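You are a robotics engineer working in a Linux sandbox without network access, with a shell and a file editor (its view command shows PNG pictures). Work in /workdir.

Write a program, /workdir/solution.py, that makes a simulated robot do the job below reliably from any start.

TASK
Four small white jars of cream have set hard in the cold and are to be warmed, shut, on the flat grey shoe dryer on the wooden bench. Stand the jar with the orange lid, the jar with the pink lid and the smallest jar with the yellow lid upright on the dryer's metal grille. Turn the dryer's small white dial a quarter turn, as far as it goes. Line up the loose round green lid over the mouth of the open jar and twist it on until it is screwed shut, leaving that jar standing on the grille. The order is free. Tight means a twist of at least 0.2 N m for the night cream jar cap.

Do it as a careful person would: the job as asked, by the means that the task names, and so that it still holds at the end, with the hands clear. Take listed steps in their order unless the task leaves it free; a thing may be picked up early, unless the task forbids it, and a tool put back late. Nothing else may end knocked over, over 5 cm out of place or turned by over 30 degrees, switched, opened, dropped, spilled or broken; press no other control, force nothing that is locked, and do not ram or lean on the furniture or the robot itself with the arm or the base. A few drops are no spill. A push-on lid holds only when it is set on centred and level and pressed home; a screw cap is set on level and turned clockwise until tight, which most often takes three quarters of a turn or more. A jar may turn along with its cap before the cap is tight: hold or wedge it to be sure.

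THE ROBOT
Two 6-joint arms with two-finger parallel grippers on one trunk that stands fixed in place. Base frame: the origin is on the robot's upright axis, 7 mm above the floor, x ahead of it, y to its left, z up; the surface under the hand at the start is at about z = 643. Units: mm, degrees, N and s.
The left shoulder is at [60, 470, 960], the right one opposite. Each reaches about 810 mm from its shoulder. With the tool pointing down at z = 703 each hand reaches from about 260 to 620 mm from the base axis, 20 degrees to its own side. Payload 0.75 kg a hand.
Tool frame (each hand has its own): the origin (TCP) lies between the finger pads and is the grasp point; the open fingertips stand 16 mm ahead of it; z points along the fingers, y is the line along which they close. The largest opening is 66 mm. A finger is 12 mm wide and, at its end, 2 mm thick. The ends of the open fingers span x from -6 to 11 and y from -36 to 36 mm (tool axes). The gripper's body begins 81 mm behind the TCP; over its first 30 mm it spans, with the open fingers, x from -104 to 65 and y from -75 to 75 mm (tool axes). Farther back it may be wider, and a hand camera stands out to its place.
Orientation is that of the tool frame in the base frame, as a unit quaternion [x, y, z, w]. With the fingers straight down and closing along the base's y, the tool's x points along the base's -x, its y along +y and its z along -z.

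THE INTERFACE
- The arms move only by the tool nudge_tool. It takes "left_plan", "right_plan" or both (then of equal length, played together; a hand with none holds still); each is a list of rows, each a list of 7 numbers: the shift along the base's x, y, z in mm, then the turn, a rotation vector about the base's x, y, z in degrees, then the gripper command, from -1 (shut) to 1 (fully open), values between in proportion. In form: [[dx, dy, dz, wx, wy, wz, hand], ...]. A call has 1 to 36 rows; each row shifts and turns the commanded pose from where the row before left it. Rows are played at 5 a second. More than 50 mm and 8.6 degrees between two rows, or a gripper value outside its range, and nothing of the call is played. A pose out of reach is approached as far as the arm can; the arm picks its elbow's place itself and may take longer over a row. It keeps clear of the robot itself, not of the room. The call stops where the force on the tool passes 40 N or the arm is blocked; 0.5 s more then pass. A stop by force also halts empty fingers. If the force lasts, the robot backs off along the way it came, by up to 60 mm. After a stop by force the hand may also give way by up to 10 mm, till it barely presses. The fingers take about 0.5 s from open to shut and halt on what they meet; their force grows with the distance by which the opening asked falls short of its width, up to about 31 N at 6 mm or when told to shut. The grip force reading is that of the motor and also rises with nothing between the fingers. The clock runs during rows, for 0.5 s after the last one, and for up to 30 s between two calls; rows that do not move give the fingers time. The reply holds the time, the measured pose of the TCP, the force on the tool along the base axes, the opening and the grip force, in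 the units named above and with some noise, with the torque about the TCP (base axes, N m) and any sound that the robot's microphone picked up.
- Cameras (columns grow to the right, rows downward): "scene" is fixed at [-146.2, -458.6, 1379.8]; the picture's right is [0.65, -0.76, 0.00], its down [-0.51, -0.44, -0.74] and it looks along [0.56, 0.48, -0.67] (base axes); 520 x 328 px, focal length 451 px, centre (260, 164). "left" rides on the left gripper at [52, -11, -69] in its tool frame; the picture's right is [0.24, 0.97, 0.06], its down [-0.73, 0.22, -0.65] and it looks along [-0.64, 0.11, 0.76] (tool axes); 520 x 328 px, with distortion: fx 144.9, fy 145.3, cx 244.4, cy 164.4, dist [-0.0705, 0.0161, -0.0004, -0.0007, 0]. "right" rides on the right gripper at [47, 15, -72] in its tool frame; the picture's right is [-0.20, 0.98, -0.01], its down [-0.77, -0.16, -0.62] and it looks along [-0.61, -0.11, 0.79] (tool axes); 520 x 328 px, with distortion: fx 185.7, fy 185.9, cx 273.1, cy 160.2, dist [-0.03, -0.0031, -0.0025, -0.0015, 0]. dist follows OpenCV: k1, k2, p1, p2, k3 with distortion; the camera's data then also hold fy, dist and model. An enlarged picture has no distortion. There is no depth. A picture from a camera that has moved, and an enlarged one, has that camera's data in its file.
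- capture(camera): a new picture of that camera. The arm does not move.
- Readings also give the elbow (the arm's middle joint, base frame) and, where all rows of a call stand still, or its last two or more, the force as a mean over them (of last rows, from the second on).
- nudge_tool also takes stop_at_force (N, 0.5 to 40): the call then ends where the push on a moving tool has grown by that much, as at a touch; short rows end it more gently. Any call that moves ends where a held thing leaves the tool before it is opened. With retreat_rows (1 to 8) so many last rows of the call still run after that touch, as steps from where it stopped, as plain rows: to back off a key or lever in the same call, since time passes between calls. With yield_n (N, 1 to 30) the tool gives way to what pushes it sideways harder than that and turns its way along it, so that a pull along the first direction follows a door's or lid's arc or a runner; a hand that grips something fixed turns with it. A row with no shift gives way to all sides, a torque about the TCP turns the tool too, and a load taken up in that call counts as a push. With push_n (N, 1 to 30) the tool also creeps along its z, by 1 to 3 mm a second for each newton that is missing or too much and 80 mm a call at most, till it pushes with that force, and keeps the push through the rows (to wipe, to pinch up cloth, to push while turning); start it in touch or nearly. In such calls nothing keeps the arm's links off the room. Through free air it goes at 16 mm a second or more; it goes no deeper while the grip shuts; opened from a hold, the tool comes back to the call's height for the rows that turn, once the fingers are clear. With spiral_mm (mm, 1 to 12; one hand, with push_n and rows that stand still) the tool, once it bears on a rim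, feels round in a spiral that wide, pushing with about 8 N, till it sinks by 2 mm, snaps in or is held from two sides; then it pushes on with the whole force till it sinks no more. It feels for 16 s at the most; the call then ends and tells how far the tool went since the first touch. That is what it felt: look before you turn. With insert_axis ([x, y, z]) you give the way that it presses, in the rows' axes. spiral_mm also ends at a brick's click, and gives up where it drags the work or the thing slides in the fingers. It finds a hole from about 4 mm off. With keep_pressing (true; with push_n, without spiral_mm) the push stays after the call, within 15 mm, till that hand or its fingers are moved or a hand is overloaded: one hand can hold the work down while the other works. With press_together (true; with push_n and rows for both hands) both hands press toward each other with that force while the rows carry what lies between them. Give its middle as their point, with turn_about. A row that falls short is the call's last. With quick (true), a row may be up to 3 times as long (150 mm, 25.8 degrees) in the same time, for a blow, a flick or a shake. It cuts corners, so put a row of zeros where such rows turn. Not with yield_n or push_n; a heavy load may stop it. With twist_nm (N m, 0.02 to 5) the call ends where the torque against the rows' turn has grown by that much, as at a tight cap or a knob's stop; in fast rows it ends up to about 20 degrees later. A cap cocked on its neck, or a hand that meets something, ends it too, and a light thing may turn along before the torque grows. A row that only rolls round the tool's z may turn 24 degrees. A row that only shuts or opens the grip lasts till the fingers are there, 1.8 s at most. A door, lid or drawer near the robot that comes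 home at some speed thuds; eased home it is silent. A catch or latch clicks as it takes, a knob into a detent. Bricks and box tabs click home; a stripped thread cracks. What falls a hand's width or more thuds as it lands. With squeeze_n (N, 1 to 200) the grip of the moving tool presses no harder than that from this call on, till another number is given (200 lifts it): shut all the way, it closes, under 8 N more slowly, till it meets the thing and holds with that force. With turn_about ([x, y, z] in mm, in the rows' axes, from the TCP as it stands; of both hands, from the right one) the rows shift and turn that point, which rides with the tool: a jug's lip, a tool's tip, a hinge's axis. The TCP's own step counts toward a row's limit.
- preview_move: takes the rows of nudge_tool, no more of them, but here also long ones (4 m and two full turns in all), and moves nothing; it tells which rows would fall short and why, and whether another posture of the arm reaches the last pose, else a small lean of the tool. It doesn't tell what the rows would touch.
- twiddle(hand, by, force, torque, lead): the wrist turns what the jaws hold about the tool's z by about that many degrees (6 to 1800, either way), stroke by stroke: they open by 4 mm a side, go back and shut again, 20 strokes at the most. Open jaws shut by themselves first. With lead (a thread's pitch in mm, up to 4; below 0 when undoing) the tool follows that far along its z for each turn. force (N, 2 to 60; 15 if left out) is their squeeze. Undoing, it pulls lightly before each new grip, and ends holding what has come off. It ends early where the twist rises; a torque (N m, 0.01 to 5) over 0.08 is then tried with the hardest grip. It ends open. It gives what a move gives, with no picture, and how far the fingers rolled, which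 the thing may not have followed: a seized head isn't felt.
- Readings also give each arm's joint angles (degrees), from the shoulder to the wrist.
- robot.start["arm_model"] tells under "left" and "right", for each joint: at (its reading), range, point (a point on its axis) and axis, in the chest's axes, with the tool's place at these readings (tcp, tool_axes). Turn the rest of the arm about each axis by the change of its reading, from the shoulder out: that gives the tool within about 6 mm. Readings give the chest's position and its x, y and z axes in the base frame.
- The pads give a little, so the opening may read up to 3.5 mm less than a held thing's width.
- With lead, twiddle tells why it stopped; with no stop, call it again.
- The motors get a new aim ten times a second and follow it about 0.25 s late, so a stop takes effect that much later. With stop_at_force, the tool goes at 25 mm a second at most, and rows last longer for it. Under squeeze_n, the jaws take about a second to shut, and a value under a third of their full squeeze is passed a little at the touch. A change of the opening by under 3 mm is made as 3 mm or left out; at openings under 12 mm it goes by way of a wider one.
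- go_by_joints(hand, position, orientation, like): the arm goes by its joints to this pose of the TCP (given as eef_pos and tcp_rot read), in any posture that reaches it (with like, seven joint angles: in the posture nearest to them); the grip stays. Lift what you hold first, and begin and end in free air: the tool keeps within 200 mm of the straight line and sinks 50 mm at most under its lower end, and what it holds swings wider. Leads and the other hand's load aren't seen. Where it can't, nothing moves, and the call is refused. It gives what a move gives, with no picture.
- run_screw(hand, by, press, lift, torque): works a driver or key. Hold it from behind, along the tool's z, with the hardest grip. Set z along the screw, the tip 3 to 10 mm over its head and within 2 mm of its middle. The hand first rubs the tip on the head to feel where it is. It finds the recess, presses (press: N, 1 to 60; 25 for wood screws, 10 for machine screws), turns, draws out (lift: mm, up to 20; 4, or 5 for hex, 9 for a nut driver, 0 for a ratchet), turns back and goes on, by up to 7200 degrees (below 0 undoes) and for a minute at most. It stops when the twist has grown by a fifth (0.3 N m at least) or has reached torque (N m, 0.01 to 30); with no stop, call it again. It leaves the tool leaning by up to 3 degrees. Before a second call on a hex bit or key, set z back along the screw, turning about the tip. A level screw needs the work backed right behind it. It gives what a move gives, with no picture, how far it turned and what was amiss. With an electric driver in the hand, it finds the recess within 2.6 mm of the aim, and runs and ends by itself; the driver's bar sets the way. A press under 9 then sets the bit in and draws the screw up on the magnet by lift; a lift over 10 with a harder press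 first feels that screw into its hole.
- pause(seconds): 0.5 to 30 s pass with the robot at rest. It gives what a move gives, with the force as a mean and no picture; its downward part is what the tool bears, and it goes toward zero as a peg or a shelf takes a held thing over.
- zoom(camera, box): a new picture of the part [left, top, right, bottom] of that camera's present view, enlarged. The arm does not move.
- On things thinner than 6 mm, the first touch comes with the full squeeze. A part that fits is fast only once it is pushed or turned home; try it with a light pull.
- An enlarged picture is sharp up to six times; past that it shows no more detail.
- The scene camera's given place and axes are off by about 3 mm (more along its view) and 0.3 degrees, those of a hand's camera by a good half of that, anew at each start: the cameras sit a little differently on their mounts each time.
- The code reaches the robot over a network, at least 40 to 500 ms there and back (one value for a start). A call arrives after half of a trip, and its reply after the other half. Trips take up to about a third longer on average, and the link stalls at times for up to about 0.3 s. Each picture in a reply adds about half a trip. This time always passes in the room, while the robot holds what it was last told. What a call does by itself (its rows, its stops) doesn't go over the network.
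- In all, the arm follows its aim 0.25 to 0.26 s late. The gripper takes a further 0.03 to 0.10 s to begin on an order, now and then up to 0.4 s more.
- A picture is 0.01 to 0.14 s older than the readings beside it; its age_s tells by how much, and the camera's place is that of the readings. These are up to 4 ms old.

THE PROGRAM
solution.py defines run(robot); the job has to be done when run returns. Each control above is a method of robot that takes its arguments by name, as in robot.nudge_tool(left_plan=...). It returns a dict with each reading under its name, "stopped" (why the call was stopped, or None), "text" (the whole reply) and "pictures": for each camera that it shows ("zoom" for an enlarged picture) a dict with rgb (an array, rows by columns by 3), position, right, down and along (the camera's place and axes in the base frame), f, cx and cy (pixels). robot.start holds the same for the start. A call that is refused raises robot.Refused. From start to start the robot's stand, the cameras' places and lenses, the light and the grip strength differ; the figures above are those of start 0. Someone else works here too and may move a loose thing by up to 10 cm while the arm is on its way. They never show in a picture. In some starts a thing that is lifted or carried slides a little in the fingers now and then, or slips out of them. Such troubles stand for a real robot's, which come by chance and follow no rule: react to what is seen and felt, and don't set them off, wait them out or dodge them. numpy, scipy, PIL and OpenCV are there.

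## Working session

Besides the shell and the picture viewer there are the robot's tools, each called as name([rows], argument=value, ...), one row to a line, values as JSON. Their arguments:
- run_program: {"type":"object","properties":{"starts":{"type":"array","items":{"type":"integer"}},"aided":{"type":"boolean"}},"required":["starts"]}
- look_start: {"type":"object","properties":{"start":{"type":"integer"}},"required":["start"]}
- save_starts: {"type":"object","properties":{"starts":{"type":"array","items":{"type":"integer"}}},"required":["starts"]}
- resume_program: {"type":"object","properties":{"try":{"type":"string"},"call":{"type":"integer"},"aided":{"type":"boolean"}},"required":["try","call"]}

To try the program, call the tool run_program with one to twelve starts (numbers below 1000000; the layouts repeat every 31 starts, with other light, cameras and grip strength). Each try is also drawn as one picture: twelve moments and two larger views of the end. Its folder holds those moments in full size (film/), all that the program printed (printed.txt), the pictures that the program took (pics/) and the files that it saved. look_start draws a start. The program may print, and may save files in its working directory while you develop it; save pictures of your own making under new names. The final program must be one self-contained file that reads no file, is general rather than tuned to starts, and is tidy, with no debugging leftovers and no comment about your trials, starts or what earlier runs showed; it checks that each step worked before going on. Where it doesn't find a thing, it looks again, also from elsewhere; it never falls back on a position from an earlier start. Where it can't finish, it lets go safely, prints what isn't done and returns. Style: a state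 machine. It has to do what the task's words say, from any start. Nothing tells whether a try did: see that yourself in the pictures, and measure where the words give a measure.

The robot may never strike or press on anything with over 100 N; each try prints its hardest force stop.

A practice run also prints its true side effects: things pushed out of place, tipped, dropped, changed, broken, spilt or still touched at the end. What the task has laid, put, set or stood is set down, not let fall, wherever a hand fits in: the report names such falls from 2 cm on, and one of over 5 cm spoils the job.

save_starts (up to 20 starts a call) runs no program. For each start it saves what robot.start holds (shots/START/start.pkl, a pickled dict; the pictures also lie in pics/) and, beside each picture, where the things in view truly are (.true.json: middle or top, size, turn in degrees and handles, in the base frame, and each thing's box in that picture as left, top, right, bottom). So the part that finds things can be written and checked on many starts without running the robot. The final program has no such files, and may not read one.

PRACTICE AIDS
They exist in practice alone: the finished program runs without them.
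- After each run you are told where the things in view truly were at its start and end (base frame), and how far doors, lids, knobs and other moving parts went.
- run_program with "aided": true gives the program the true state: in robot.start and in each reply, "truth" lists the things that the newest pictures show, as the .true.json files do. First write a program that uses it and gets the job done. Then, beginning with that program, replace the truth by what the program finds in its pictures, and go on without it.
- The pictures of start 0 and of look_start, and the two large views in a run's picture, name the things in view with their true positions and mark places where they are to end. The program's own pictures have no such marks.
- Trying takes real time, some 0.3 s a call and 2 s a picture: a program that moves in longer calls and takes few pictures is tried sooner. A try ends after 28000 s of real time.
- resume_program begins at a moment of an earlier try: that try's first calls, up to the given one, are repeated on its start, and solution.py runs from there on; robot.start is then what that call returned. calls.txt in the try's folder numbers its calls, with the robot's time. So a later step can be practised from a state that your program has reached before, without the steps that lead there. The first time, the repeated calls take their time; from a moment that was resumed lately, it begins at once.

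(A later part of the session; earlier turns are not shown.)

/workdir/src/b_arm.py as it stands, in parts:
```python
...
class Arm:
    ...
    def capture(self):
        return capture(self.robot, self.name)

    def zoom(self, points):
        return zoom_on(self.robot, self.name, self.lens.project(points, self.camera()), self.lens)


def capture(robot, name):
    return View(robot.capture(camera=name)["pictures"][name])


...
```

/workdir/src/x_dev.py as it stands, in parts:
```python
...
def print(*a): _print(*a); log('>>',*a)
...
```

```bash
cd /workdir; cat src/b_arm.py; cat src/x_dev.py
```

```text
# ---------------------------------------------------------------------------------- arms

POSE_WEIGHTS = np.array([1.0, 1.0, 1.0, 4.0, 4.0, 4.0])


class Setback(Exception):
    """A step did not go as planned."""


def pose_miss(target, pose):
    """The shift and the turn from a pose to a target, weighted to be of like size."""
    return np.r_[target.p - pose.p, rotvec(target.R @ pose.R.T)] * POSE_WEIGHTS


class Chain:
    """Forward and inverse kinematics of one arm, in the base frame."""

    def __init__(self, model, chest):
        self.used = [i for i, axis in enumerate(model["axis"]) if np.linalg.norm(axis) > 0.5]
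        self.at = np.array(model["at"], float)[self.used]
        self.limits = np.array(model["range"], float)[self.used]
        self.points = chest.apply(np.array(model["point"])[self.used])
        self.axes = np.array([unit(chest.R @ model["axis"][i]) for i in self.used])
        axes = Rotation.from_matrix(np.array(model["tool_axes"]).T).as_matrix()
        self.tool = chest @ Pose(model["tcp"], axes)
        self.shoulder = self.points[1]
        self.wrist = self.tool.local(self.points[4])

    def adjusted(self, offsets, frame):
        """This chain with offsets added to its joints' readings, and moved as a whole."""
        chain = copy.copy(self)
        chain.at, chain.points, chain.axes = self.at - offsets, frame.apply(self.points), self.axes @ frame.R.T
        chain.tool, chain.shoulder = frame @ self.tool, chain.points[1]
        return chain

    def links(self, q):
        """A point on each joint's axis, the axes, and the tool's pose."""
        R, p = np.eye(3), np.zeros(3)
        points, axes = np.empty((6, 3)), np.empty((6, 3))
        for i, turn in enumerate(rot(self.axes * (q - self.at)[:, None])):
            points[i], axes[i] = R @ self.points[i] + p, R @ self.axes[i]
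            R = R @ turn
            p = points[i] - R @ self.points[i]
        return points, axes, Pose(p, R) @ self.tool

    def sight_gaps(self, q, eye, points):
        """How near the arm's middle line comes to the line from the eye to each point."""
        joints, _, tool = self.links(q)
        corners = np.vstack([joints[[1, 2, 4]], tool.p]) - eye
        body = np.vstack([np.linspace(a, b, 8) for a, b in zip(corners, corners[1:])])
        sights = (points - eye) / np.linalg.norm(points - eye, axis=1, keepdims=True)
        return np.sqrt(np.abs((body ** 2).sum(1) - (sights @ body.T) ** 2).min(1))

    def forward(self, q):
        """The tool's pose and the Jacobian (mm and degrees for each degree)."""
        points, axes, tool = self.links(q)
        return tool, np.vstack([np.radians(np.cross(axes, tool.p - points)).T, axes.T])

    def inverse(self, target, q):
        """Joint angles near q that give the target, or None where there are none."""
        for _ in range(40):
            tool, J = self.forward(q)
            miss = pose_miss(target, tool)
            if np.abs(miss).max() < 0.02:
                return q
            J = J * POSE_WEIGHTS[:, None]
            step = np.linalg.solve(J.T @ J + 0.01 * np.eye(6), J.T @ miss)
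            q = q + step * min(1.0, 25.0 / np.abs(step).max())
        return None

    def margin(self, q):
        """How far the joints are from their limits, and the wrist from flipping."""
        return min(*(q - self.limits[:, 0]), *(self.limits[:, 1] - q), q[4] / 4 - 1.0, (80.0 - abs(q[3])) / 4)

    def posture(self, target):
        """The elbow-up joint angles for the target, if they are within their limits."""
        q = self.at.copy()
        q[0] += self.axes[0, 2] * wrap(heading(target.p - self.shoulder) - heading(self.tool.p - self.shoulder))
        tool = self.forward(q)[0]
        roll = rotvec((rot(swing(tool.R[:, 2], target.R[:, 2])) @ tool.R).T @ target.R)[2]
        q[5] += roll * (self.axes[5] @ self.tool.R[:, 2])
        q = self.inverse(target, q)
        return wrap(q) if q is not None and self.margin(wrap(q)) > 0 else None


class Arm:
    """One arm: its readings, its true pose, and moves that allow for its soft joints.

    Its model gives poses as they are read and commanded, its chain as they truly are.
    """

    def __init__(self, robot, name, readings):
        self.robot, self.name, self.readings = robot, name, readings
        chest = Pose(readings["chest position"], np.array(readings["chest axes"]).T)
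        self.model = self.chain = Chain(readings["arm_model"][name], chest)
        self.fixes = []
        read = self.read_pose()
        self.aim = read.moved(turn=swing(read.R[:, 2], -UP))
        self.lag, self.trim = np.zeros(6), np.zeros(6)
        self.opening = FULL_OPENING
        self.lens = View(readings["pictures"][name])
        self.mount = read.inv() @ self.lens.pose
        self.cast = self.zoom_cast = None

    def read(self, key):
        return np.array(self.readings[f"{self.name}_{key}"], float)

    def read_pose(self):
        return Pose(self.read("eef_pos"), Rotation.from_quat(self.read("tcp_rot")).as_matrix())

    def joints(self):
        measured = self.read("joint angles")[self.model.used]
        fitted = self.model.inverse(self.read_pose(), measured)
        return measured if fitted is None else fitted

    def aimed_joints(self):
        """The joint angles that the motors strive for."""
        q = self.joints()
        aimed = self.model.inverse(self.aim, q)
        if aimed is None or np.abs(aimed - q).max() > 9.0:
            aimed = q + self.lag
            self.aim = self.model.forward(aimed)[0]
        return aimed

    def twist(self):
        """The torque with which the tool turns something clockwise."""
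        return float(-self.read("moment") @ self.read_pose().R[:, 2])

    def pose(self):
        """Where the tool truly is, as far as the camera has told."""
        return self.chain.forward(self.joints())[0]

    def camera(self):
        return self.pose() @ self.mount

    def correct(self, pose):
        """Take in a true pose of the tool, and learn the joints' errors from all such poses."""
        self.fixes = [(self.joints(), pose), *self.fixes[:19]]

        def chain(x):
            return self.model.adjusted(x[:6], Pose(np.zeros(3), np.eye(3)).moved(x[6:9], UP * x[9], pose.p))

        def residuals(x):
            trial = chain(x)
            misses = [pose_miss(seen, trial.forward(q)[0]) for q, seen in self.fixes]
            return np.r_[soften(np.ravel(misses), 1.5), x / np.r_[JOINT_ERROR, 5.0, 7.0, 6.0, 0.6]]

        learnt = chain(least_squares(residuals, np.zeros(10), max_nfev=8, method="dogbox", x_scale=20.0).x)
        self.chain = learnt.adjusted(0.0, pose @ learnt.forward(self.fixes[0][0])[0].inv())

    def azimuth(self, point):
        return heading(point - self.chain.shoulder)

    def stretch(self, pose):
        """How far the wrist is from the shoulder at a true pose."""
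        return np.linalg.norm(pose.apply(self.chain.wrist) - self.chain.shoulder)

    def cramp(self, pose):
        """The cost of bringing the joints so near to their limits."""
        q = self.chain.posture(pose)
        return math.inf if q is None else max(6.0 - self.chain.margin(q), 0.0) ** 2

    def strain(self, pose):
        """The cost of reaching so far."""
        stretch = self.stretch(pose)
        return 0.4 * max(stretch - 545.0, 0.0) if stretch < 595.0 else math.inf

    def play(self, rows, **options):
        """Play rows of shift and turn with the present opening. Returns why they stopped, or None."""
        grip = 2 * self.opening / FULL_OPENING - 1
        for i in range(0, len(rows), 36):
            plan = [[float(x) for x in row] + [grip] for row in rows[i:i + 36]]
            reply = self.robot.nudge_tool(**{f"{self.name}_plan": plan}, **options)
            self.readings.update(reply)
            if reply["stopped"]:
                self.aim, self.lag = self.read_pose(), np.zeros(6)
                return reply["stopped"]
            for row in plan:
                self.aim = self.aim.moved(row[:3], row[3:6])
        return None

    def set_opening(self, opening, **options):
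        """Move the fingers; returns the opening that they come to."""
        self.opening = opening
        self.play([np.zeros(6)] * 6, **options)
        return float(self.read("width"))

    def aim_through(self, start, postures, step, **options):
        """Move the aim from one set of joint angles through the others."""
        rows, command = [], self.model.forward(start)[0]
        for q in postures:
            pose = self.model.forward(q)[0]
            row = np.r_[pose.p - command.p, rotvec(pose.R @ command.R.T)]
            parts = int(max(np.linalg.norm(row[:3]) / step, np.linalg.norm(row[3:]) / 8.5)) + 1
            rows += [row / parts] * parts
            command = pose
        return self.play(rows, **options)

    def follow(self, postures, **options):
        """Pass through postures in free air, taking up the joints' play wherever they reverse."""
        anchor, aims = self.joints(), []
        start = self.aimed_joints()
        sag = start - anchor - self.lag
        for q in postures:
            moving = np.abs(q - anchor) > 0.08
            self.lag = np.where(moving, np.sign(q - anchor) * JOINT_PLAY, self.lag)
            anchor = np.where(moving, q, anchor)
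            aims.append(q + sag + self.lag)
        return self.aim_through(start, aims, 49.0, **options)

    def line(self, poses):
        """The postures for a row of true poses, each near the one before."""
        postures = [self.joints()]
        for pose in poses:
            postures.append(self.chain.inverse(pose, postures[-1]))
            if postures[-1] is None:
                raise Setback("a pose is out of reach")
        return postures[1:]

    def glide(self, target, step=25.0, turn_step=8.0):
        """Go along a straight line to a true pose."""
        start = self.pose()
        shift, turn = target.p - start.p, rotvec(target.R @ start.R.T)
        count = int(max(np.linalg.norm(shift) / step, np.linalg.norm(turn) / turn_step)) + 1
        shares = np.linspace(0.0, 1.0, count + 1)[1:]
        stopped = self.follow(self.line([start.moved(shift * share, turn * share) for share in shares]))
        if stopped:
            raise Setback(stopped)

    def arc(self, first, last, step=30.0):
        """Postures between two others, and the tool's true poses at them."""
        a, b = self.chain.forward(first)[0], self.chain.forward(last)[0]
        count = int(max(np.linalg.norm(a.p - b.p) / step, np.abs(last - first).max() / 7.0)) + 1
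        postures = np.linspace(first, last, count + 1)
        return postures, [self.chain.forward(q)[0] for q in postures]

    def sweep(self, goal):
        """Go by the joints to a posture, in legs short enough for the sag not to add up."""
        postures, poses = self.arc(self.joints(), goal)
        legs = int(np.linalg.norm(poses[-1].p - poses[0].p) / 150.0) + 1
        for leg in np.array_split(postures[1:], legs):
            stopped = self.follow(leg)
            if stopped:
                raise Setback(stopped)

    def settle(self, target, within=1.0, tries=9):
        """Take up what is left of the way to a true pose, asking a little less with each try."""
        for k in range(tries + 1):
            if k:
                self.glide(target, step=6.0)
            miss = pose_miss(target, self.pose()) / POSE_WEIGHTS
            if max(math.hypot(*miss[:2]), 0.7 * abs(miss[2]), math.hypot(*miss[3:])) < within + 4.0 * (k / tries) ** 2:
                return
        raise Setback("the hand does not get to its place")

    def lower(self, first, most):
        """Go straight down, by first and then in short steps, until something bears the hand."""
        start = self.pose()
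        for depth in np.arange(first, most, 4.0):
            self.glide(start.moved(-UP * depth), step=3.0)
            if self.pose().p[2] > start.p[2] - depth + 3.0 or self.read("force")[2] > 13.0:
                break

    def bear(self, force, turn=0.0, hold=None):
        """Bring the push nearer to so many newtons straight down, and roll the hand clockwise by turn.

        The joints that do not push are steered toward the posture hold.
        """
        q, start = self.joints(), self.aimed_joints()
        lack = (UP * force - self.read("force")) * [0.12, 0.12, 0.7]
        change = -JOINT_GIVE * (lack @ np.degrees(self.chain.forward(q)[1][:3])) / 1000
        if hold is not None:
            trim = 0.8 * self.trim + 0.35 * (hold - q) * (JOINT_GIVE == 0)
            change, self.trim = change + trim - self.trim, trim
        else:
            self.trim = np.zeros(6)
        change[5] = turn * (self.chain.axes[5] @ self.chain.tool.R[:, 2])
        self.lag = np.zeros(6)
        stopped = self.aim_through(start, np.linspace(start, start + change, 6)[1:], 5.0)
        if stopped:
            raise Setback(stopped)

    def capture(self):
        return capture(self.robot, self.name)

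    def zoom(self, points):
        return zoom_on(self.robot, self.name, self.lens.project(points, self.camera()), self.lens)


def capture(robot, name):
    return View(robot.capture(camera=name)["pictures"][name])


def zoom_on(robot, name, px, lens):
    """An enlarged view of the part of a camera's picture round these pixels; None if they are out of it."""
    px = px[np.isfinite(px).all(1)]
    if len(px) == 0:
        return None
    size = [lens.width, lens.height]
    low, high = np.clip(px.min(0) - 4, 0, size).astype(int), np.clip(px.max(0) + 4, 0, size).astype(int)
    if (high - low).min() < 16:
        return None
    return View(robot.zoom(camera=name, box=[int(x) for x in (*low, *high)])["pictures"]["zoom"])


# ----------------------------------------------------------------------------- clearance


def box_points(low, high, step=14.0):
    """Points all over the faces of a box."""
    spans = [np.linspace(a, b, int((b - a) / step) + 2) for a, b in zip(low, high)]
    points = np.stack(np.meshgrid(*spans), -1).reshape(-1, 3)
    return points[((points == low) | (points == high)).any(1)]


def hand_points():
    """Points on the open hand, in the tool's frame."""
    z = np.arange(FINGERTIP[2], -75.0, -7.0)
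    edges = [np.interp(-z, [-16, 30, 47, 75], values) for values in FINGER_EDGES]
    fingers = [np.column_stack([x, side * y, z]) for x in edges[:2] for y in edges[2:] for side in (-1, 1)]
    return np.vstack(fingers + [box_points(low, high, 20.0) for low, high in HAND_BOXES])


def can_points(top, axis, radius, height):
    """Points round the side of a round thing."""
    rim = radius * circle(axis, 12)
    return np.vstack([top - axis * depth + rim for depth in np.linspace(0, height, 4)])


def box_gap(points, low, high):
    outside = np.maximum(low - points, points - np.array(high))
    return np.linalg.norm(outside.clip(0), axis=-1) + outside.max(-1).clip(None, 0)


def can_gap(points, top, radius):
    outside = np.stack([np.linalg.norm((points - top)[..., :2], axis=-1) - radius, points[..., 2] - top[2]], -1)
    return np.linalg.norm(outside.clip(0), axis=-1) + outside.max(-1).clip(None, 0)


def clearances(poses, shape, dryer, cans):
    """For each pose of the hand, the least gap between its shape and the room."""
    points = np.array([pose.apply(shape) for pose in poses], np.float32)
    local = dryer.local(points).astype(np.float32)
    gaps = [box_gap(points, *PLATFORM)] + [box_gap(local, *box) for box in FIXTURES]
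    gaps += [can_gap(points, top, radius) for top, radius in cans]
    return np.min([gap.min(1) for gap in gaps], 0)


import pickle, time, os
np.set_printoptions(precision=1,suppress=True,linewidth=250)
LOG=open('log.txt','w'); DATA=[]; JOB=None
_print=print
def log(*a): _print(*a,file=LOG,flush=True)
def print(*a): _print(*a); log('>>',*a)
NAMES={PINK:'face cream jar cap',ORANGE:'chest rub jar cap',YELLOW:'lip balm jar cap',LID:'night cream jar cap',SHUT_JAR:'night cream jar cap',OPEN_JAR:'night cream jar'}
NAMES.update({LYING[j]:NAMES[j] for j in LYING})
TRUTH={}; STATE=[State.SURVEY]
def upd(r):
    for t in r.get('truth') or []:
        o=TRUTH.get(t['name']); TRUTH[t['name']]=t
        if o and JOB and JOB.dryer and 'centre' in t and 'jar' in t['name'] and not (JOB.load and NAMES[JOB.load.thing][:8]==t['name'][:8]):
            d=np.linalg.norm(np.subtract(t['centre'],o['centre']))
            if d>12 and (t['name'].endswith('cap') or t['name'].startswith('night')): log('  MOVED',t['name'],JOB.dryer.local(o['centre']).round(),'to',JOB.dryer.local(t['centre']).round(),'tilt',t['tilt'],'call',JOB.robot.n)
def true_dryer():
    g=TRUTH['shoe dryer grille']; return Pose(g['top'],rot([0,0,g['yaw']]))
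def true_top(thing):
    t=TRUTH.get(NAMES[thing])
    if t is None or 'shoe dryer grille' not in TRUTH: return None
    return JOB.dryer.apply(true_dryer().local(np.array(t['centre'])+UP*(27 if thing is OPEN_JAR else 0 if thing.length else 6.25)))
def err(thing,p):
    t=true_top(thing)
    return None if t is None or p is None else (p-t)@JOB.dryer.R
def short(thing): return thing.name.split()[-2]+('J' if thing is SHUT_JAR else 'L' if thing.length else '')
class Proxy:
    def __init__(s,r): s.r=r; s.start=r.start; s.Refused=r.Refused; s.n=0; s.t=0; upd(r.start)
    def __getattr__(s,k):
        def f(**a):
            out=getattr(s.r,k)(**a); s.n+=1; s.t=out.get('t',s.t); upd(out)
            if out.get('stopped'): log('   STOP call',s.n,out['stopped'][:150])
            return out
        return f
def hook(cls,name,after):
    old=getattr(cls,name) if cls else globals()[name]
    def f(*a,**k):
        r=old(*a,**k); after(r,*a,**k); return r
    setattr(cls,name,f) if cls else globals().__setitem__(name,f)
def rel():
    j,c=TRUTH.get('night cream jar'),TRUTH.get('night cream jar cap')
    if not(j and c): return ''
    D=true_dryer(); return f"jar {D.local(j['centre']).round()[:2]} cap {D.local(c['centre']).round()} t{c['tilt']} rel {int((j['yaw']-c['yaw'])%360)}"
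for st in State:
    if hasattr(Job,st.name.lower()) and st is not State.CHOOSE:
        def mk(st,old):
            def f(self):
                STATE[0]=st; snapshot(self,st); log('==',st.name,'call',self.robot.n,'t',self.robot.t,'cpu',round(time.process_time())); return old(self)
            return f
        setattr(Job,st.name.lower(),mk(st,getattr(Job,st.name.lower())))
hook(Job,'measure',lambda r,s,th,reach: log('  measure',short(th),*((s.dryer.local(s.places[th]),'err',err(th,s.places[th])) if r else ('FAILED true at',true_top(th) is not None and s.dryer.local(true_top(th))))) or r and POSES.append(('thing',s.arm.name,s.arm.joints(),s.arm.pose().local(s.places[th]),true_top(th),s.arm.read('force'))))
hook(Job,'note_things',lambda r,s,*a: log('  noted',*[f'{short(t)}{s.dryer.local(p).round()[:2]}e{None if err(t,p) is None else int(np.linalg.norm(err(t,p)))}' for t,p in s.places.items()]))
hook(Job,'measure_lying',lambda r,s,th,ax=None: log('  lying',s.dryer.local(r[0]),'err',err(th,r[0]),'dir',round(heading(r[1])),'true',NAMES[th] in TRUTH and round(heading(np.subtract(TRUTH[NAMES[th]]['centre'],TRUTH[NAMES[th][:-4]]['centre'])))))
hook(None,'place_scores',lambda r,v,c,cast,th,tops: th.length and (log('   lying spot %.2f'%r.max(),err(th,tops[r.argmax()])),keep('lying',v,c,th.name,cast)))
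hook(Job,'best_option',lambda r,s,o,skip=None,**k: log('  plan',r[0].name,s.dryer.local(r[1].p).round(),'lean',round(math.degrees(math.acos(-r[1].R[2,2].clip(-1,1)))),'q',r[0].chain.posture(r[1]).round(),'gap',clearances([r[1]],HAND,s.dryer,s.cans(skip))[0].round()))
hook(Job,'check_load',lambda r,s: log('  load',s.load.top,s.load.axis*57,'w',s.arm.read('width'),'z %.1f'%s.dryer.local(s.arm.pose().apply(s.load.top))[2],'err',err(s.load.thing,s.arm.pose().apply(s.load.top))))
hook(Arm,'bear',lambda r,s,f,turn=0,hold=None: VERBOSE and log('  bear',round(f),JOB.dryer.local(s.pose().apply(FINGERTIP)).round(),'F',s.read('force').round(),'tw %.2f'%s.twist(),'' if hold is None else (s.joints()-hold)[[0,3,4]],rel()))
VERBOSE=False
hook(Job,'stroke',lambda r,s,*a: log('  stroke',' '.join('%.2f'%x for x in r),rel()))
hook(Job,'turn_lid',lambda r,s,*a: log('  turned',rel()))
hook(None,'fit_lid',lambda r,v,c,th,*a: keep('held' if len(a)>1 else 'lid',v,c,th.name,JOB.dryer.local(a[0][0]),(a[1] if len(a)>1 else UP)@JOB.dryer.R,JOB.arm.cast,r and JOB.dryer.local(r[0])) or r is None and log('   fit_lid failed',short(th)))
hook(Arm,'glide',lambda r,s,t,**k: (STATE[0] is State.SET_LID and k.get('step')==2 or STATE[0] is State.TURN_LID_OVER and k.get('step')==3) and log('  hook miss',s.pose().p-t.p,'F',s.read('force').round(),rel()))
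hook(Arm,'set_opening',lambda r,s,o,**k: o==0 and log('  shut',r,'grip',s.read('grip_force')))
_correct=Arm.correct
def correct(s,pose):
    p=s.pose(); log('  correct',pose.p-p.p,rotvec(pose.R@p.R.T)); _correct(s,pose); POSES.append(('grille',s.name,s.joints(),pose.p,pose.R,s.read('force')))
Arm.correct=correct
def keep(tag,view,camera,*more):
    D=JOB.dryer.inv(); c=D@camera
    DATA.append(dict(tag=tag,pic=dict(rgb=view.rgb,position=c.p,right=c.R[:,0],down=c.R[:,1],along=c.R[:,2],f=view.f[0],fy=view.f[1],cx=view.centre[0],cy=view.centre[1],dist=view.dist),more=more,truth=dict(TRUTH)))
hook(None,'place_scores',lambda r,v,c,cast,th,tops: 27<len(tops)<2000 and not th.length and (COL.append((th.name,v.sample(chroma(v),tops[r.argmax()][None],c)[0]-cast,r.max())),r.max()<.45 and (log('   weak spot %.2f'%r.max()),keep('weak',v,c,th.name,cast,JOB.dryer.local(tops.mean(0))))))
hook(None,'place_scores',lambda r,v,c,cast,th,tops: STATE[0] is State.INSPECT and log('  inspect',short(th),'%.2f'%r.max()))
hook(None,'fit_mouth',lambda r,v,c,t: keep('spot',v,c,JOB.arm.zoom_cast))
hook(None,'fit_mount',lambda r,v,m,w: r is None and (log('  fit_mount failed'),keep('mount',v,JOB.dryer@m,w)))
hook(Job,'note_things',lambda r,s,v,c,cast: keep('note',v,c,cast))
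hook(None,'fit_dial',lambda r,v,c,t: keep('dial',v,c) or log('  dial',r and JOB.dryer.local(r[0])-DIAL_TOP,'true',TRUTH.get('shoe dryer dial',{}).get('now')))
hook(Job,'agreement',lambda r,s,v,c: (keep('calib',v,c,r,s.dryer.local(s.arm.read_pose().p)),log('  agree %.2f'%r,(c@s.arm.mount.inv()).p-s.arm.read_pose().p)) if r>-1.5 else 0)
RAW=[]; POSES=[]; COL=[]
hook(Arm,'play',lambda r,s,*a,**k: r or RAW.append((s.name,STATE[0].name,s.aim.p,s.aim.R,s.joints(),s.read('force'),s.read('moment'))))
SNAP={'raw':RAW,'poses':POSES,'col':COL}; RESUME=None
def snapshot(j,st):
    P=lambda p: p and (p.p,p.R)
    SNAP[j.robot.n,st.name]=pickle.dumps(dict(dryer=P(j.dryer),se=P(j.scene_error),arm=j.arm and j.arm.name,load=j.load and (j.load.thing.name,*j.load[1:]),places=[(s.thing.name+'L'*bool(s.thing.length),s.top,s.score) for s in j.places.sightings],upset=[t.name for t in j.upset],
      plain={k:v for k,v in vars(j).items() if k not in('robot','arms','scene_lens','dryer','arm','load','places','tries','survey','scene_error','upset')},tries={k:v for k,v in j.tries.items() if isinstance(k,str)},
      arms=[dict(aim=P(a.aim),mount=P(a.mount),**{k:getattr(a,k) for k in('lag','trim','opening','zoom_cast','cast')},fixes=[(q,P(p)) for q,p in a.fixes],chain=(a.chain.at,a.chain.points,a.chain.axes,P(a.chain.tool))) for a in j.arms]))
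def restore(robot):
    global JOB
    d,key=RESUME; S=pickle.load(open(f'/workdir/runs/{d}/snap.pkl','rb')); z=pickle.loads(S[key]); TRUTH.update({**S['truth0'],**TRUTH})
    robot.start={**S['start'],**{k:v for k,v in robot.start.items() if k!='pictures'}}; robot.n=key[0]; j=JOB=Job(robot); T={t.name+'L'*bool(t.length):t for t in NAMES}; j.upset={T[n] for n in z.get('upset',[])}
    vars(j).update(z['plain']); j.tries.update(z['tries']); j.dryer=Pose(*z['dryer']); j.scene_error=Pose(*z.get('se',(np.zeros(3),np.eye(3)))); j.arm={a.name:a for a in j.arms}.get(z['arm'])
    j.load=z['load'] and Load(T[z['load'][0]],*z['load'][1:]); j.places.revise(bool,[Sighting(T[n],p,c) for n,p,c in z['places']]); j.places.last=dict(j.places)
    for a,v in zip(j.arms,z['arms']): vars(a).update(v); a.aim=Pose(*v['aim']); a.mount=Pose(*v['mount']); a.fixes=[(q,Pose(*p)) for q,p in a.fixes]; c=a.chain=copy.copy(a.model); c.at,c.points,c.axes,t=v['chain']; c.tool=Pose(*t); c.shoulder=c.points[1]
    j.survey=lambda: State[key[1]]
def run(robot):
    global JOB
    if RESUME: restore(Proxy(robot))
    else: JOB=Job(Proxy(robot))
    SNAP['start']=dict(JOB.robot.start); SNAP['truth0']=dict(TRUTH)
    try: JOB.run()
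    finally:
        log('end call',JOB.robot.n,'t',JOB.robot.t,'cpu',round(time.process_time()),rel()); pickle.dump(DATA,open('data.pkl','wb')); pickle.dump(SNAP,open('snap.pkl','wb'))
```

```bash
cd /workdir; ls runs/046_start210 runs/046_start210/film; cat runs/046_start210/printed.txt; ls runs/046_start210/pics | wc -l; head -5 runs/046_start201/calls.txt; head runs/046_start201/printed.txt
```

```text
runs/046_start210:
calls.txt
film
film.png
pics
printed.txt
solution.py

runs/046_start210/film:
00_0s.png
01_29s.png
02_75s.png
03_110s.png
04_157s.png
05_222s.png
06_338s.png
07_467s.png
08_577s.png
09_676s.png
10_835s.png
11_941s.png
SET_LID: stopped in row 3 (right hand): the held thing left the tool; the commanded pose is now the measured one
RECOVER: the green lid has slipped out
TAKE_LID_OFF: the fingers have not got the green lid
the dial stands at 89 degrees
BRING_NEAR: the open jar is not where it seemed to be
BRING_NEAR: the green lid is not to be seen
BRING_NEAR: the green lid is not to be seen
BRING_NEAR: the green lid is not to be seen
Not done: screw the green lid on tight
Not done: stand the jar with the green lid on the grille
318
1 0.2 s capture
2 1.6 s nudge_tool
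3 1.8 s capture
4 3.9 s nudge_tool
5 5.5 s nudge_tool
SURVEY: stopped in row 3 (left hand): the force on the tool passed its limit at 40 N (the readings are from after the stop); the commanded pose is now the measured one
the lid takes a twist of 0.30 N m
the dial stands at 90 degrees
```

View /workdir/runs/046_start210/film.png

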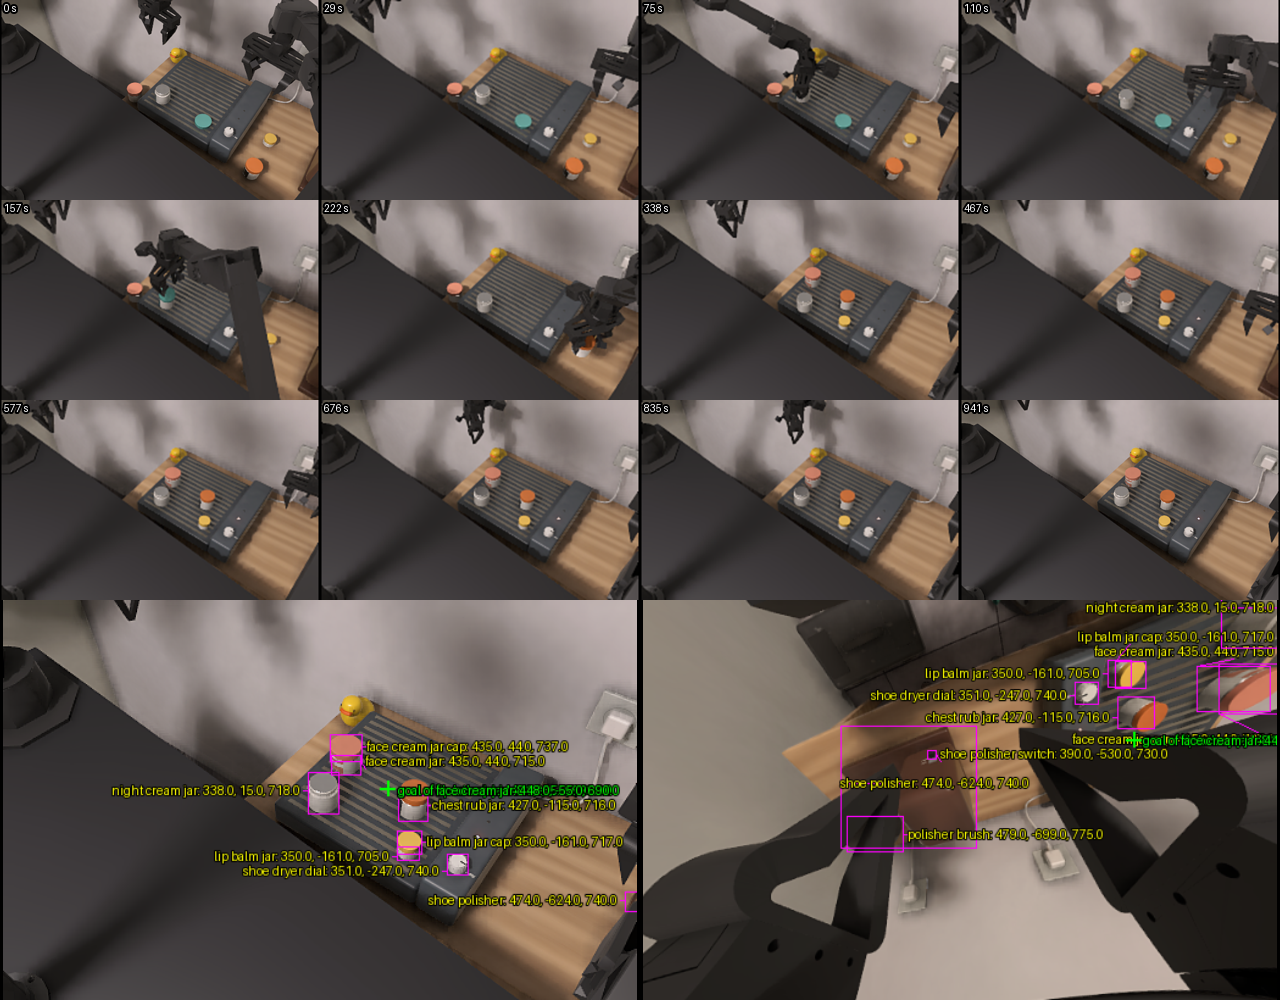

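```bash
cd /workdir; sed -n 1,140p runs/046_start210/calls.txt | awk '{printf "%s:%s:%s  ", $1,$2,substr($4,1,5)}'; echo; ls runs/046_start210/pics | grep png | head -60 | tr '\n' ' '
```

```text
1:0.3:captu  2:2.3:nudge  3:4.0:nudge  4:5.5:nudge  5:6.7:nudge  6:7.9:nudge  7:9.7:nudge  8:11.3:nudge  9:11.8:zoom  10:12.6:zoom  11:15.6:nudge  12:17.5:nudge  13:19.4:nudge  14:20.6:nudge  15:21.8:nudge  16:22.9:nudge  17:23.3:zoom  18:24.0:captu  19:26.8:nudge  20:28.7:nudge  21:30.9:nudge  22:32.1:nudge  23:33.3:nudge  24:35.3:nudge  25:37.1:nudge  26:39.0:nudge  27:40.1:nudge  28:40.6:zoom  29:41.4:captu  30:43.2:nudge  31:44.5:nudge  32:44.9:captu  33:45.6:zoom  34:48.6:nudge  35:49.8:nudge  36:50.2:zoom  37:51.8:nudge  38:53.7:nudge  39:55.0:nudge  40:56.2:nudge  41:56.6:captu  42:57.4:zoom  43:59.9:nudge  44:61.2:nudge  45:62.4:nudge  46:62.8:zoom  47:64.3:nudge  48:65.5:nudge  49:66.6:nudge  50:67.7:nudge  51:70.1:nudge  52:71.3:nudge  53:73.6:nudge  54:75.2:nudge  55:76.4:nudge  56:77.5:nudge  57:78.9:nudge  58:79.3:captu  59:81.3:nudge  60:82.6:nudge  61:83.9:nudge  62:85.4:nudge  63:86.8:nudge  64:88.1:nudge  65:89.5:nudge  66:90.8:nudge  67:92.1:nudge  68:94.4:nudge  69:96.3:nudge  70:96.7:zoom  71:98.7:nudge  72:100.7:nudge  73:102.5:nudge  74:104.3:nudge  75:105.5:nudge  76:106.6:nudge  77:108.6:nudge  78:110.3:nudge  79:112.2:nudge  80:112.7:captu  81:113.5:zoom  82:116.1:nudge  83:117.2:nudge  84:117.7:zoom  85:119.4:nudge  86:120.6:nudge  87:122.1:nudge  88:124.5:nudge  89:125.0:zoom  90:126.8:nudge  91:127.2:zoom  92:128.8:nudge  93:132.5:nudge  94:132.9:captu  95:133.6:zoom  96:134.4:zoom  97:136.2:nudge  98:138.5:nudge  99:141.1:nudge  100:142.2:nudge  101:143.7:nudge  102:145.0:nudge  103:147.6:nudge  104:148.8:nudge  105:150.0:nudge  106:150.4:captu  107:151.1:zoom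  108:152.6:nudge  109:153.0:captu  110:153.7:zoom  111:156.7:nudge  112:158.2:nudge  113:159.4:nudge  114:159.8:zoom  115:161.4:nudge  116:162.6:nudge  117:163.8:nudge  118:164.9:nudge  119:166.3:nudge  120:171.9:nudge  121:173.2:nudge  122:173.6:captu  123:174.4:zoom  124:177.4:nudge  125:178.7:nudge  126:179.9:nudge  127:180.4:zoom  128:182.2:nudge  129:183.8:nudge  130:184.9:nudge  131:187.5:nudge  132:190.1:nudge  133:191.8:nudge  134:195.1:nudge  135:197.8:nudge  136:200.1:nudge  137:201.5:nudge  138:202.7:nudge  139:204.1:nudge  140:204.6:zoom  
000_left.png 000_right.png 000_scene.png 001_scene.png 011_zoom.png 012_zoom.png 021_zoom.png 022_right.png 034_zoom.png 036_left.png 039_left.png 040_zoom.png 044_zoom.png 050_left.png 051_zoom.png 056_zoom.png 071_left.png 086_zoom.png 099_right.png 100_zoom.png 104_zoom.png 110_zoom.png 112_zoom.png 116_right.png 117_zoom.png 118_zoom.png 130_right.png 131_zoom.png 133_right.png 134_zoom.png 139_zoom.png 148_right.png 149_zoom.png 154_zoom.png 169_zoom.png 173_zoom.png 179_zoom.png 187_right.png 188_zoom.png 195_zoom.png 202_zoom.png 204_zoom.png 211_zoom.png 217_right.png 218_zoom.png 224_zoom.png 236_left.png 237_zoom.png 240_zoom.png 248_zoom.png 252_left.png 253_zoom.png 261_zoom.png 271_right.png 272_zoom.png 285_zoom.png 291_zoom.png 295_right.png 296_zoom.png 303_right.png 
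```

```bash
cd /workdir; python3 - <<'E'
from PIL import Image, ImageDraw
fs='112_zoom 116_right 117_zoom 118_zoom 130_right 131_zoom 133_right 134_zoom 139_zoom 148_right 149_zoom 154_zoom'.split()
W,H=500,330
g=Image.new('RGB',(W*3,H*4))
for i,f in enumerate(fs):
    im=Image.open(f'runs/046_start210/pics/{f}.png').convert('RGB'); im.thumbnail((W,H)); ImageDraw.Draw(im).text((3,3),f,fill=(255,255,0)); g.paste(im,(i%3*W,i//3*H))
g.save('tmp/g.png')
E
```

```text
(no output)
```

View /workdir/tmp/g.png

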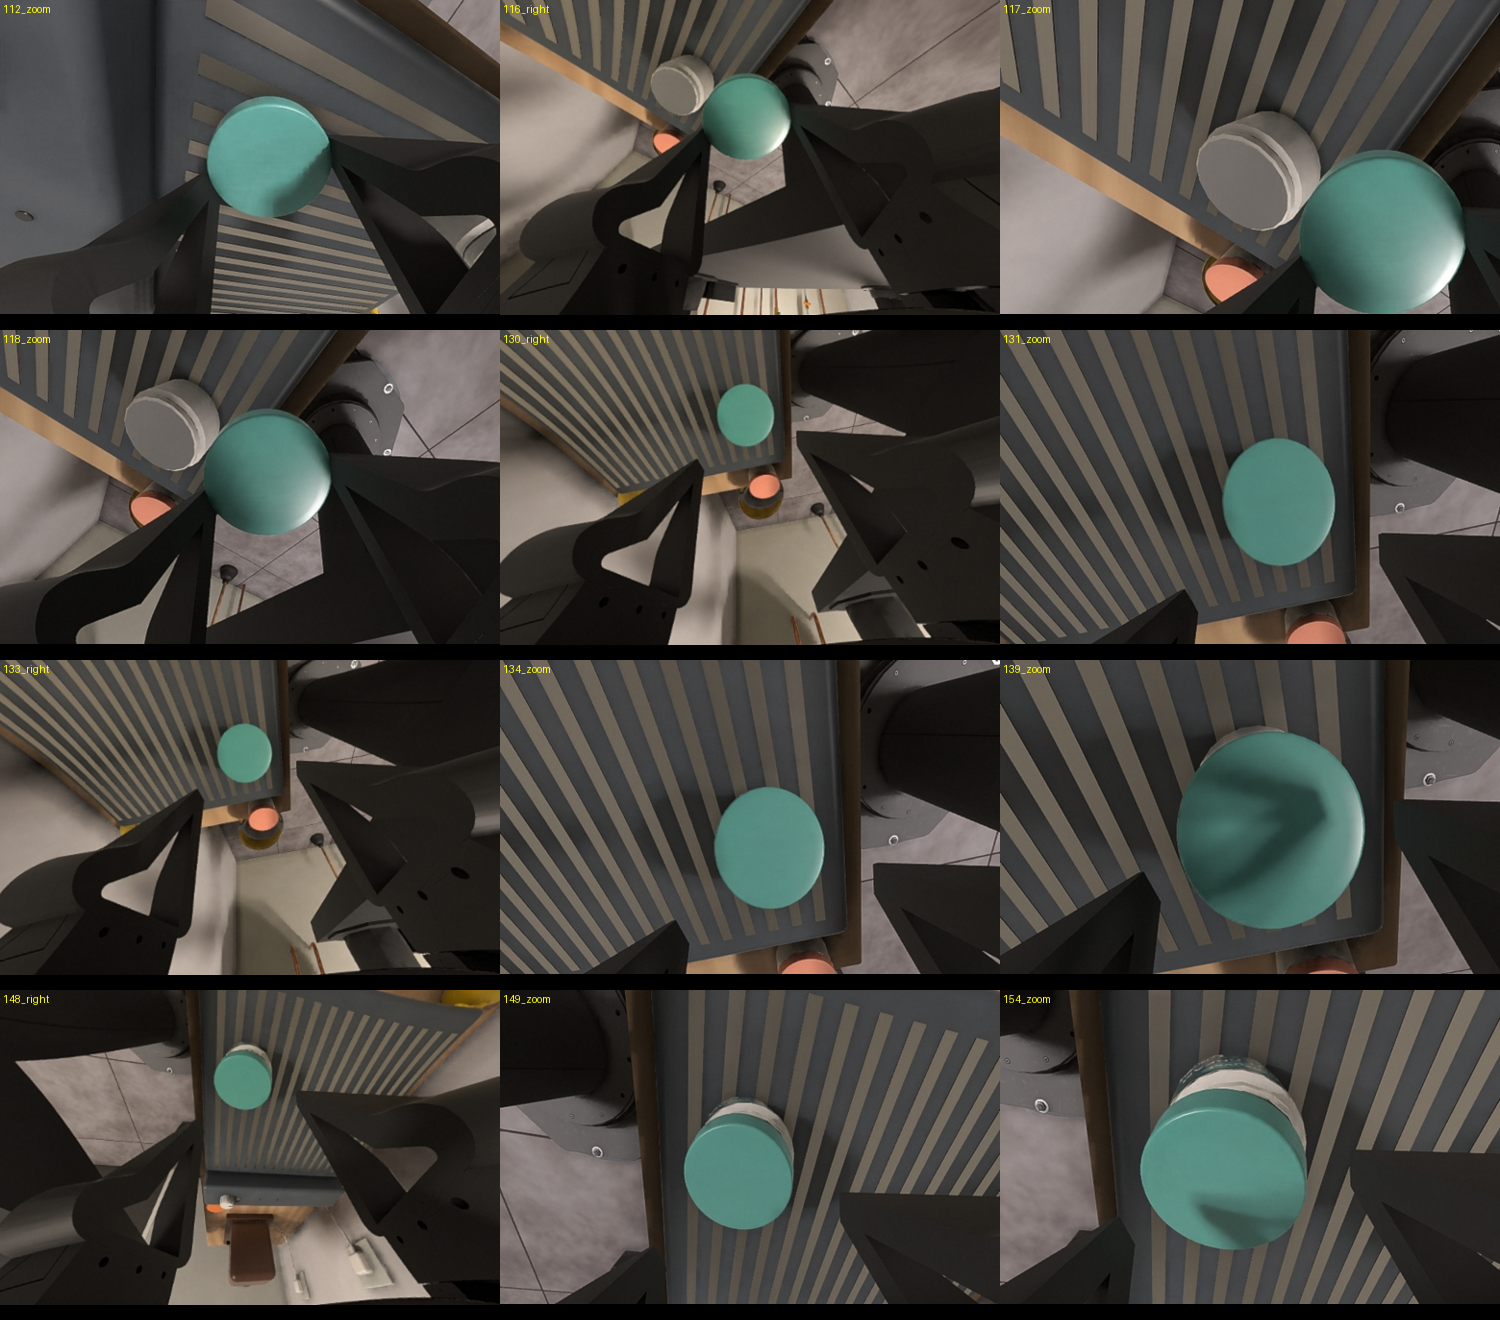

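```bash
cd /workdir; cat > solution.py <<'E'
import numpy as np
def show(r,tag):
    print(tag,'t',r.get('t'),'pos',r['right_eef_pos'],'rot',r['right_tcp_rot'],'w',r['right_width'],'F',r['right_force'])
    for t in r.get('truth') or []:
        if t['name'].startswith('night'): print('   ',t['name'],t.get('centre'),t.get('tilt'))
def run(robot):
    show(robot.start,'start')
    show(robot.capture(camera='right'),'cap')
    show(robot.zoom(camera='scene',box=[220,120,320,200]),'zoom')
    for g in (0.9,0.8,0.7,0.6,0.5,-1):
        show(robot.nudge_tool(right_plan=[[0,0,0,0,0,0,g]]*3),g)
        show(robot.capture(camera='right'),'cap')
        robot.zoom(camera='scene',box=[220,120,320,200])
E
```

```text
(no output)
```

resume_program(try="046_start210", call=130, aided=true)

```text
start 210: the program crashed; ended at 186 s after 1 calls; force stops 0; side effects: none; picture: runs/048_start210/film.png
truly, at the start (base frame, mm): chest rub jar middle [332.0, -359.0, 666.0], turned -162.0 degrees; shoe dryer grille top [448.0, -55.0, 690.0], turned -86.0 degrees; lip balm jar middle [468.0, -350.0, 655.0], turned 165.0 degrees; face cream jar middle [318.0, 130.0, 665.0], turned -177.0 degrees; shoe dryer dial middle [351.0, -247.0, 740.0], turned to 0.0 degrees (shut 0.0, open 90.0); night cream jar middle [347.0, 18.0, 718.0], turned -176.0 degrees; face cream jar cap middle [318.0, 130.0, 687.0], turned -177.0 degrees; chest rub jar cap middle [332.0, -359.0, 689.0], turned -162.0 degrees; night cream jar cap middle [360.0, -151.0, 697.0], turned -176.0 degrees; rubber duck middle [588.0, 141.0, 678.0], turned -176.0 degrees; shoe dryer middle [450.0, -90.0, 685.0], turned -86.0 degrees; lip balm jar cap middle [468.0, -350.0, 667.0], turned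 165.0 degrees; shoe dryer plug middle [690.0, -318.0, 840.0], turned -86.0 degrees; shoe polisher switch middle [390.0, -530.0, 730.0], slid to -0.0 (shut 0.0, open 12.0); shoe polisher middle [474.0, -624.0, 740.0], turned -86.0 degrees; shoe dryer cord middle [665.0, -304.0, 697.0]
truly, at the end (base frame, mm): shoe dryer grille top [448.0, -55.0, 690.0], turned -86.0 degrees; lip balm jar middle [468.0, -350.0, 655.0], turned 165.0 degrees; face cream jar middle [318.0, 130.0, 665.0], turned -177.0 degrees; shoe dryer dial middle [351.0, -247.0, 740.0], turned to 0.0 degrees (shut 0.0, open 90.0); night cream jar middle [340.0, -6.0, 718.0], turned -173.0 degrees; night cream jar cap middle [337.0, -11.0, 747.0], turned -55.0 degrees; face cream jar cap middle [318.0, 130.0, 687.0], turned -177.0 degrees; shoe dryer middle [450.0, -90.0, 685.0], turned -86.0 degrees; rubber duck middle [588.0, 141.0, 678.0], turned -176.0 degrees; lip balm jar cap middle [468.0, -350.0, 667.0], turned 165.0 degrees; shoe dryer cord middle [665.0, -304.0, 697.0]
truly, parts that move: shoe dryer dial turns from 0 (shut) to 90 (open) degrees: 0 at the start, 0 to 0 on the way, 0 at the end; shoe polisher switch slides from 0 (shut) to 12 (open) mm: -0 at the start, -0 to -0 on the way, -0 at the end; polisher brush turns from 0 (shut) to 360 (open) degrees: -0 at the start, -0 to -0 on the way, -0 at the end
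start t 184.9 pos [339.2, -9.2, 768.2] rot [0.462, 0.886, -0.015, -0.012] w 65.5 F [-0.6, -1.1, 3.7]
    night cream jar [340.0, -6.0, 718.0] 0
    night cream jar cap [337.0, -11.0, 747.0] 16
Traceback (most recent call last):
  File "solution.py", line 8, in run
    show(robot.capture(camera='right'),'cap')
    ~~~~^^^^^^^^^^^^^^^^^^^^^^^^^^^^^^^^^^^^^
  File "solution.py", line 3, in show
    print(tag,'t',r.get('t'),'pos',r['right_eef_pos'],'rot',r['right_tcp_rot'],'w',r['right_width'],'F',r['right_force'])
                                   ~^^^^^^^^^^^^^^^^^
KeyError: 'right_eef_pos'
```

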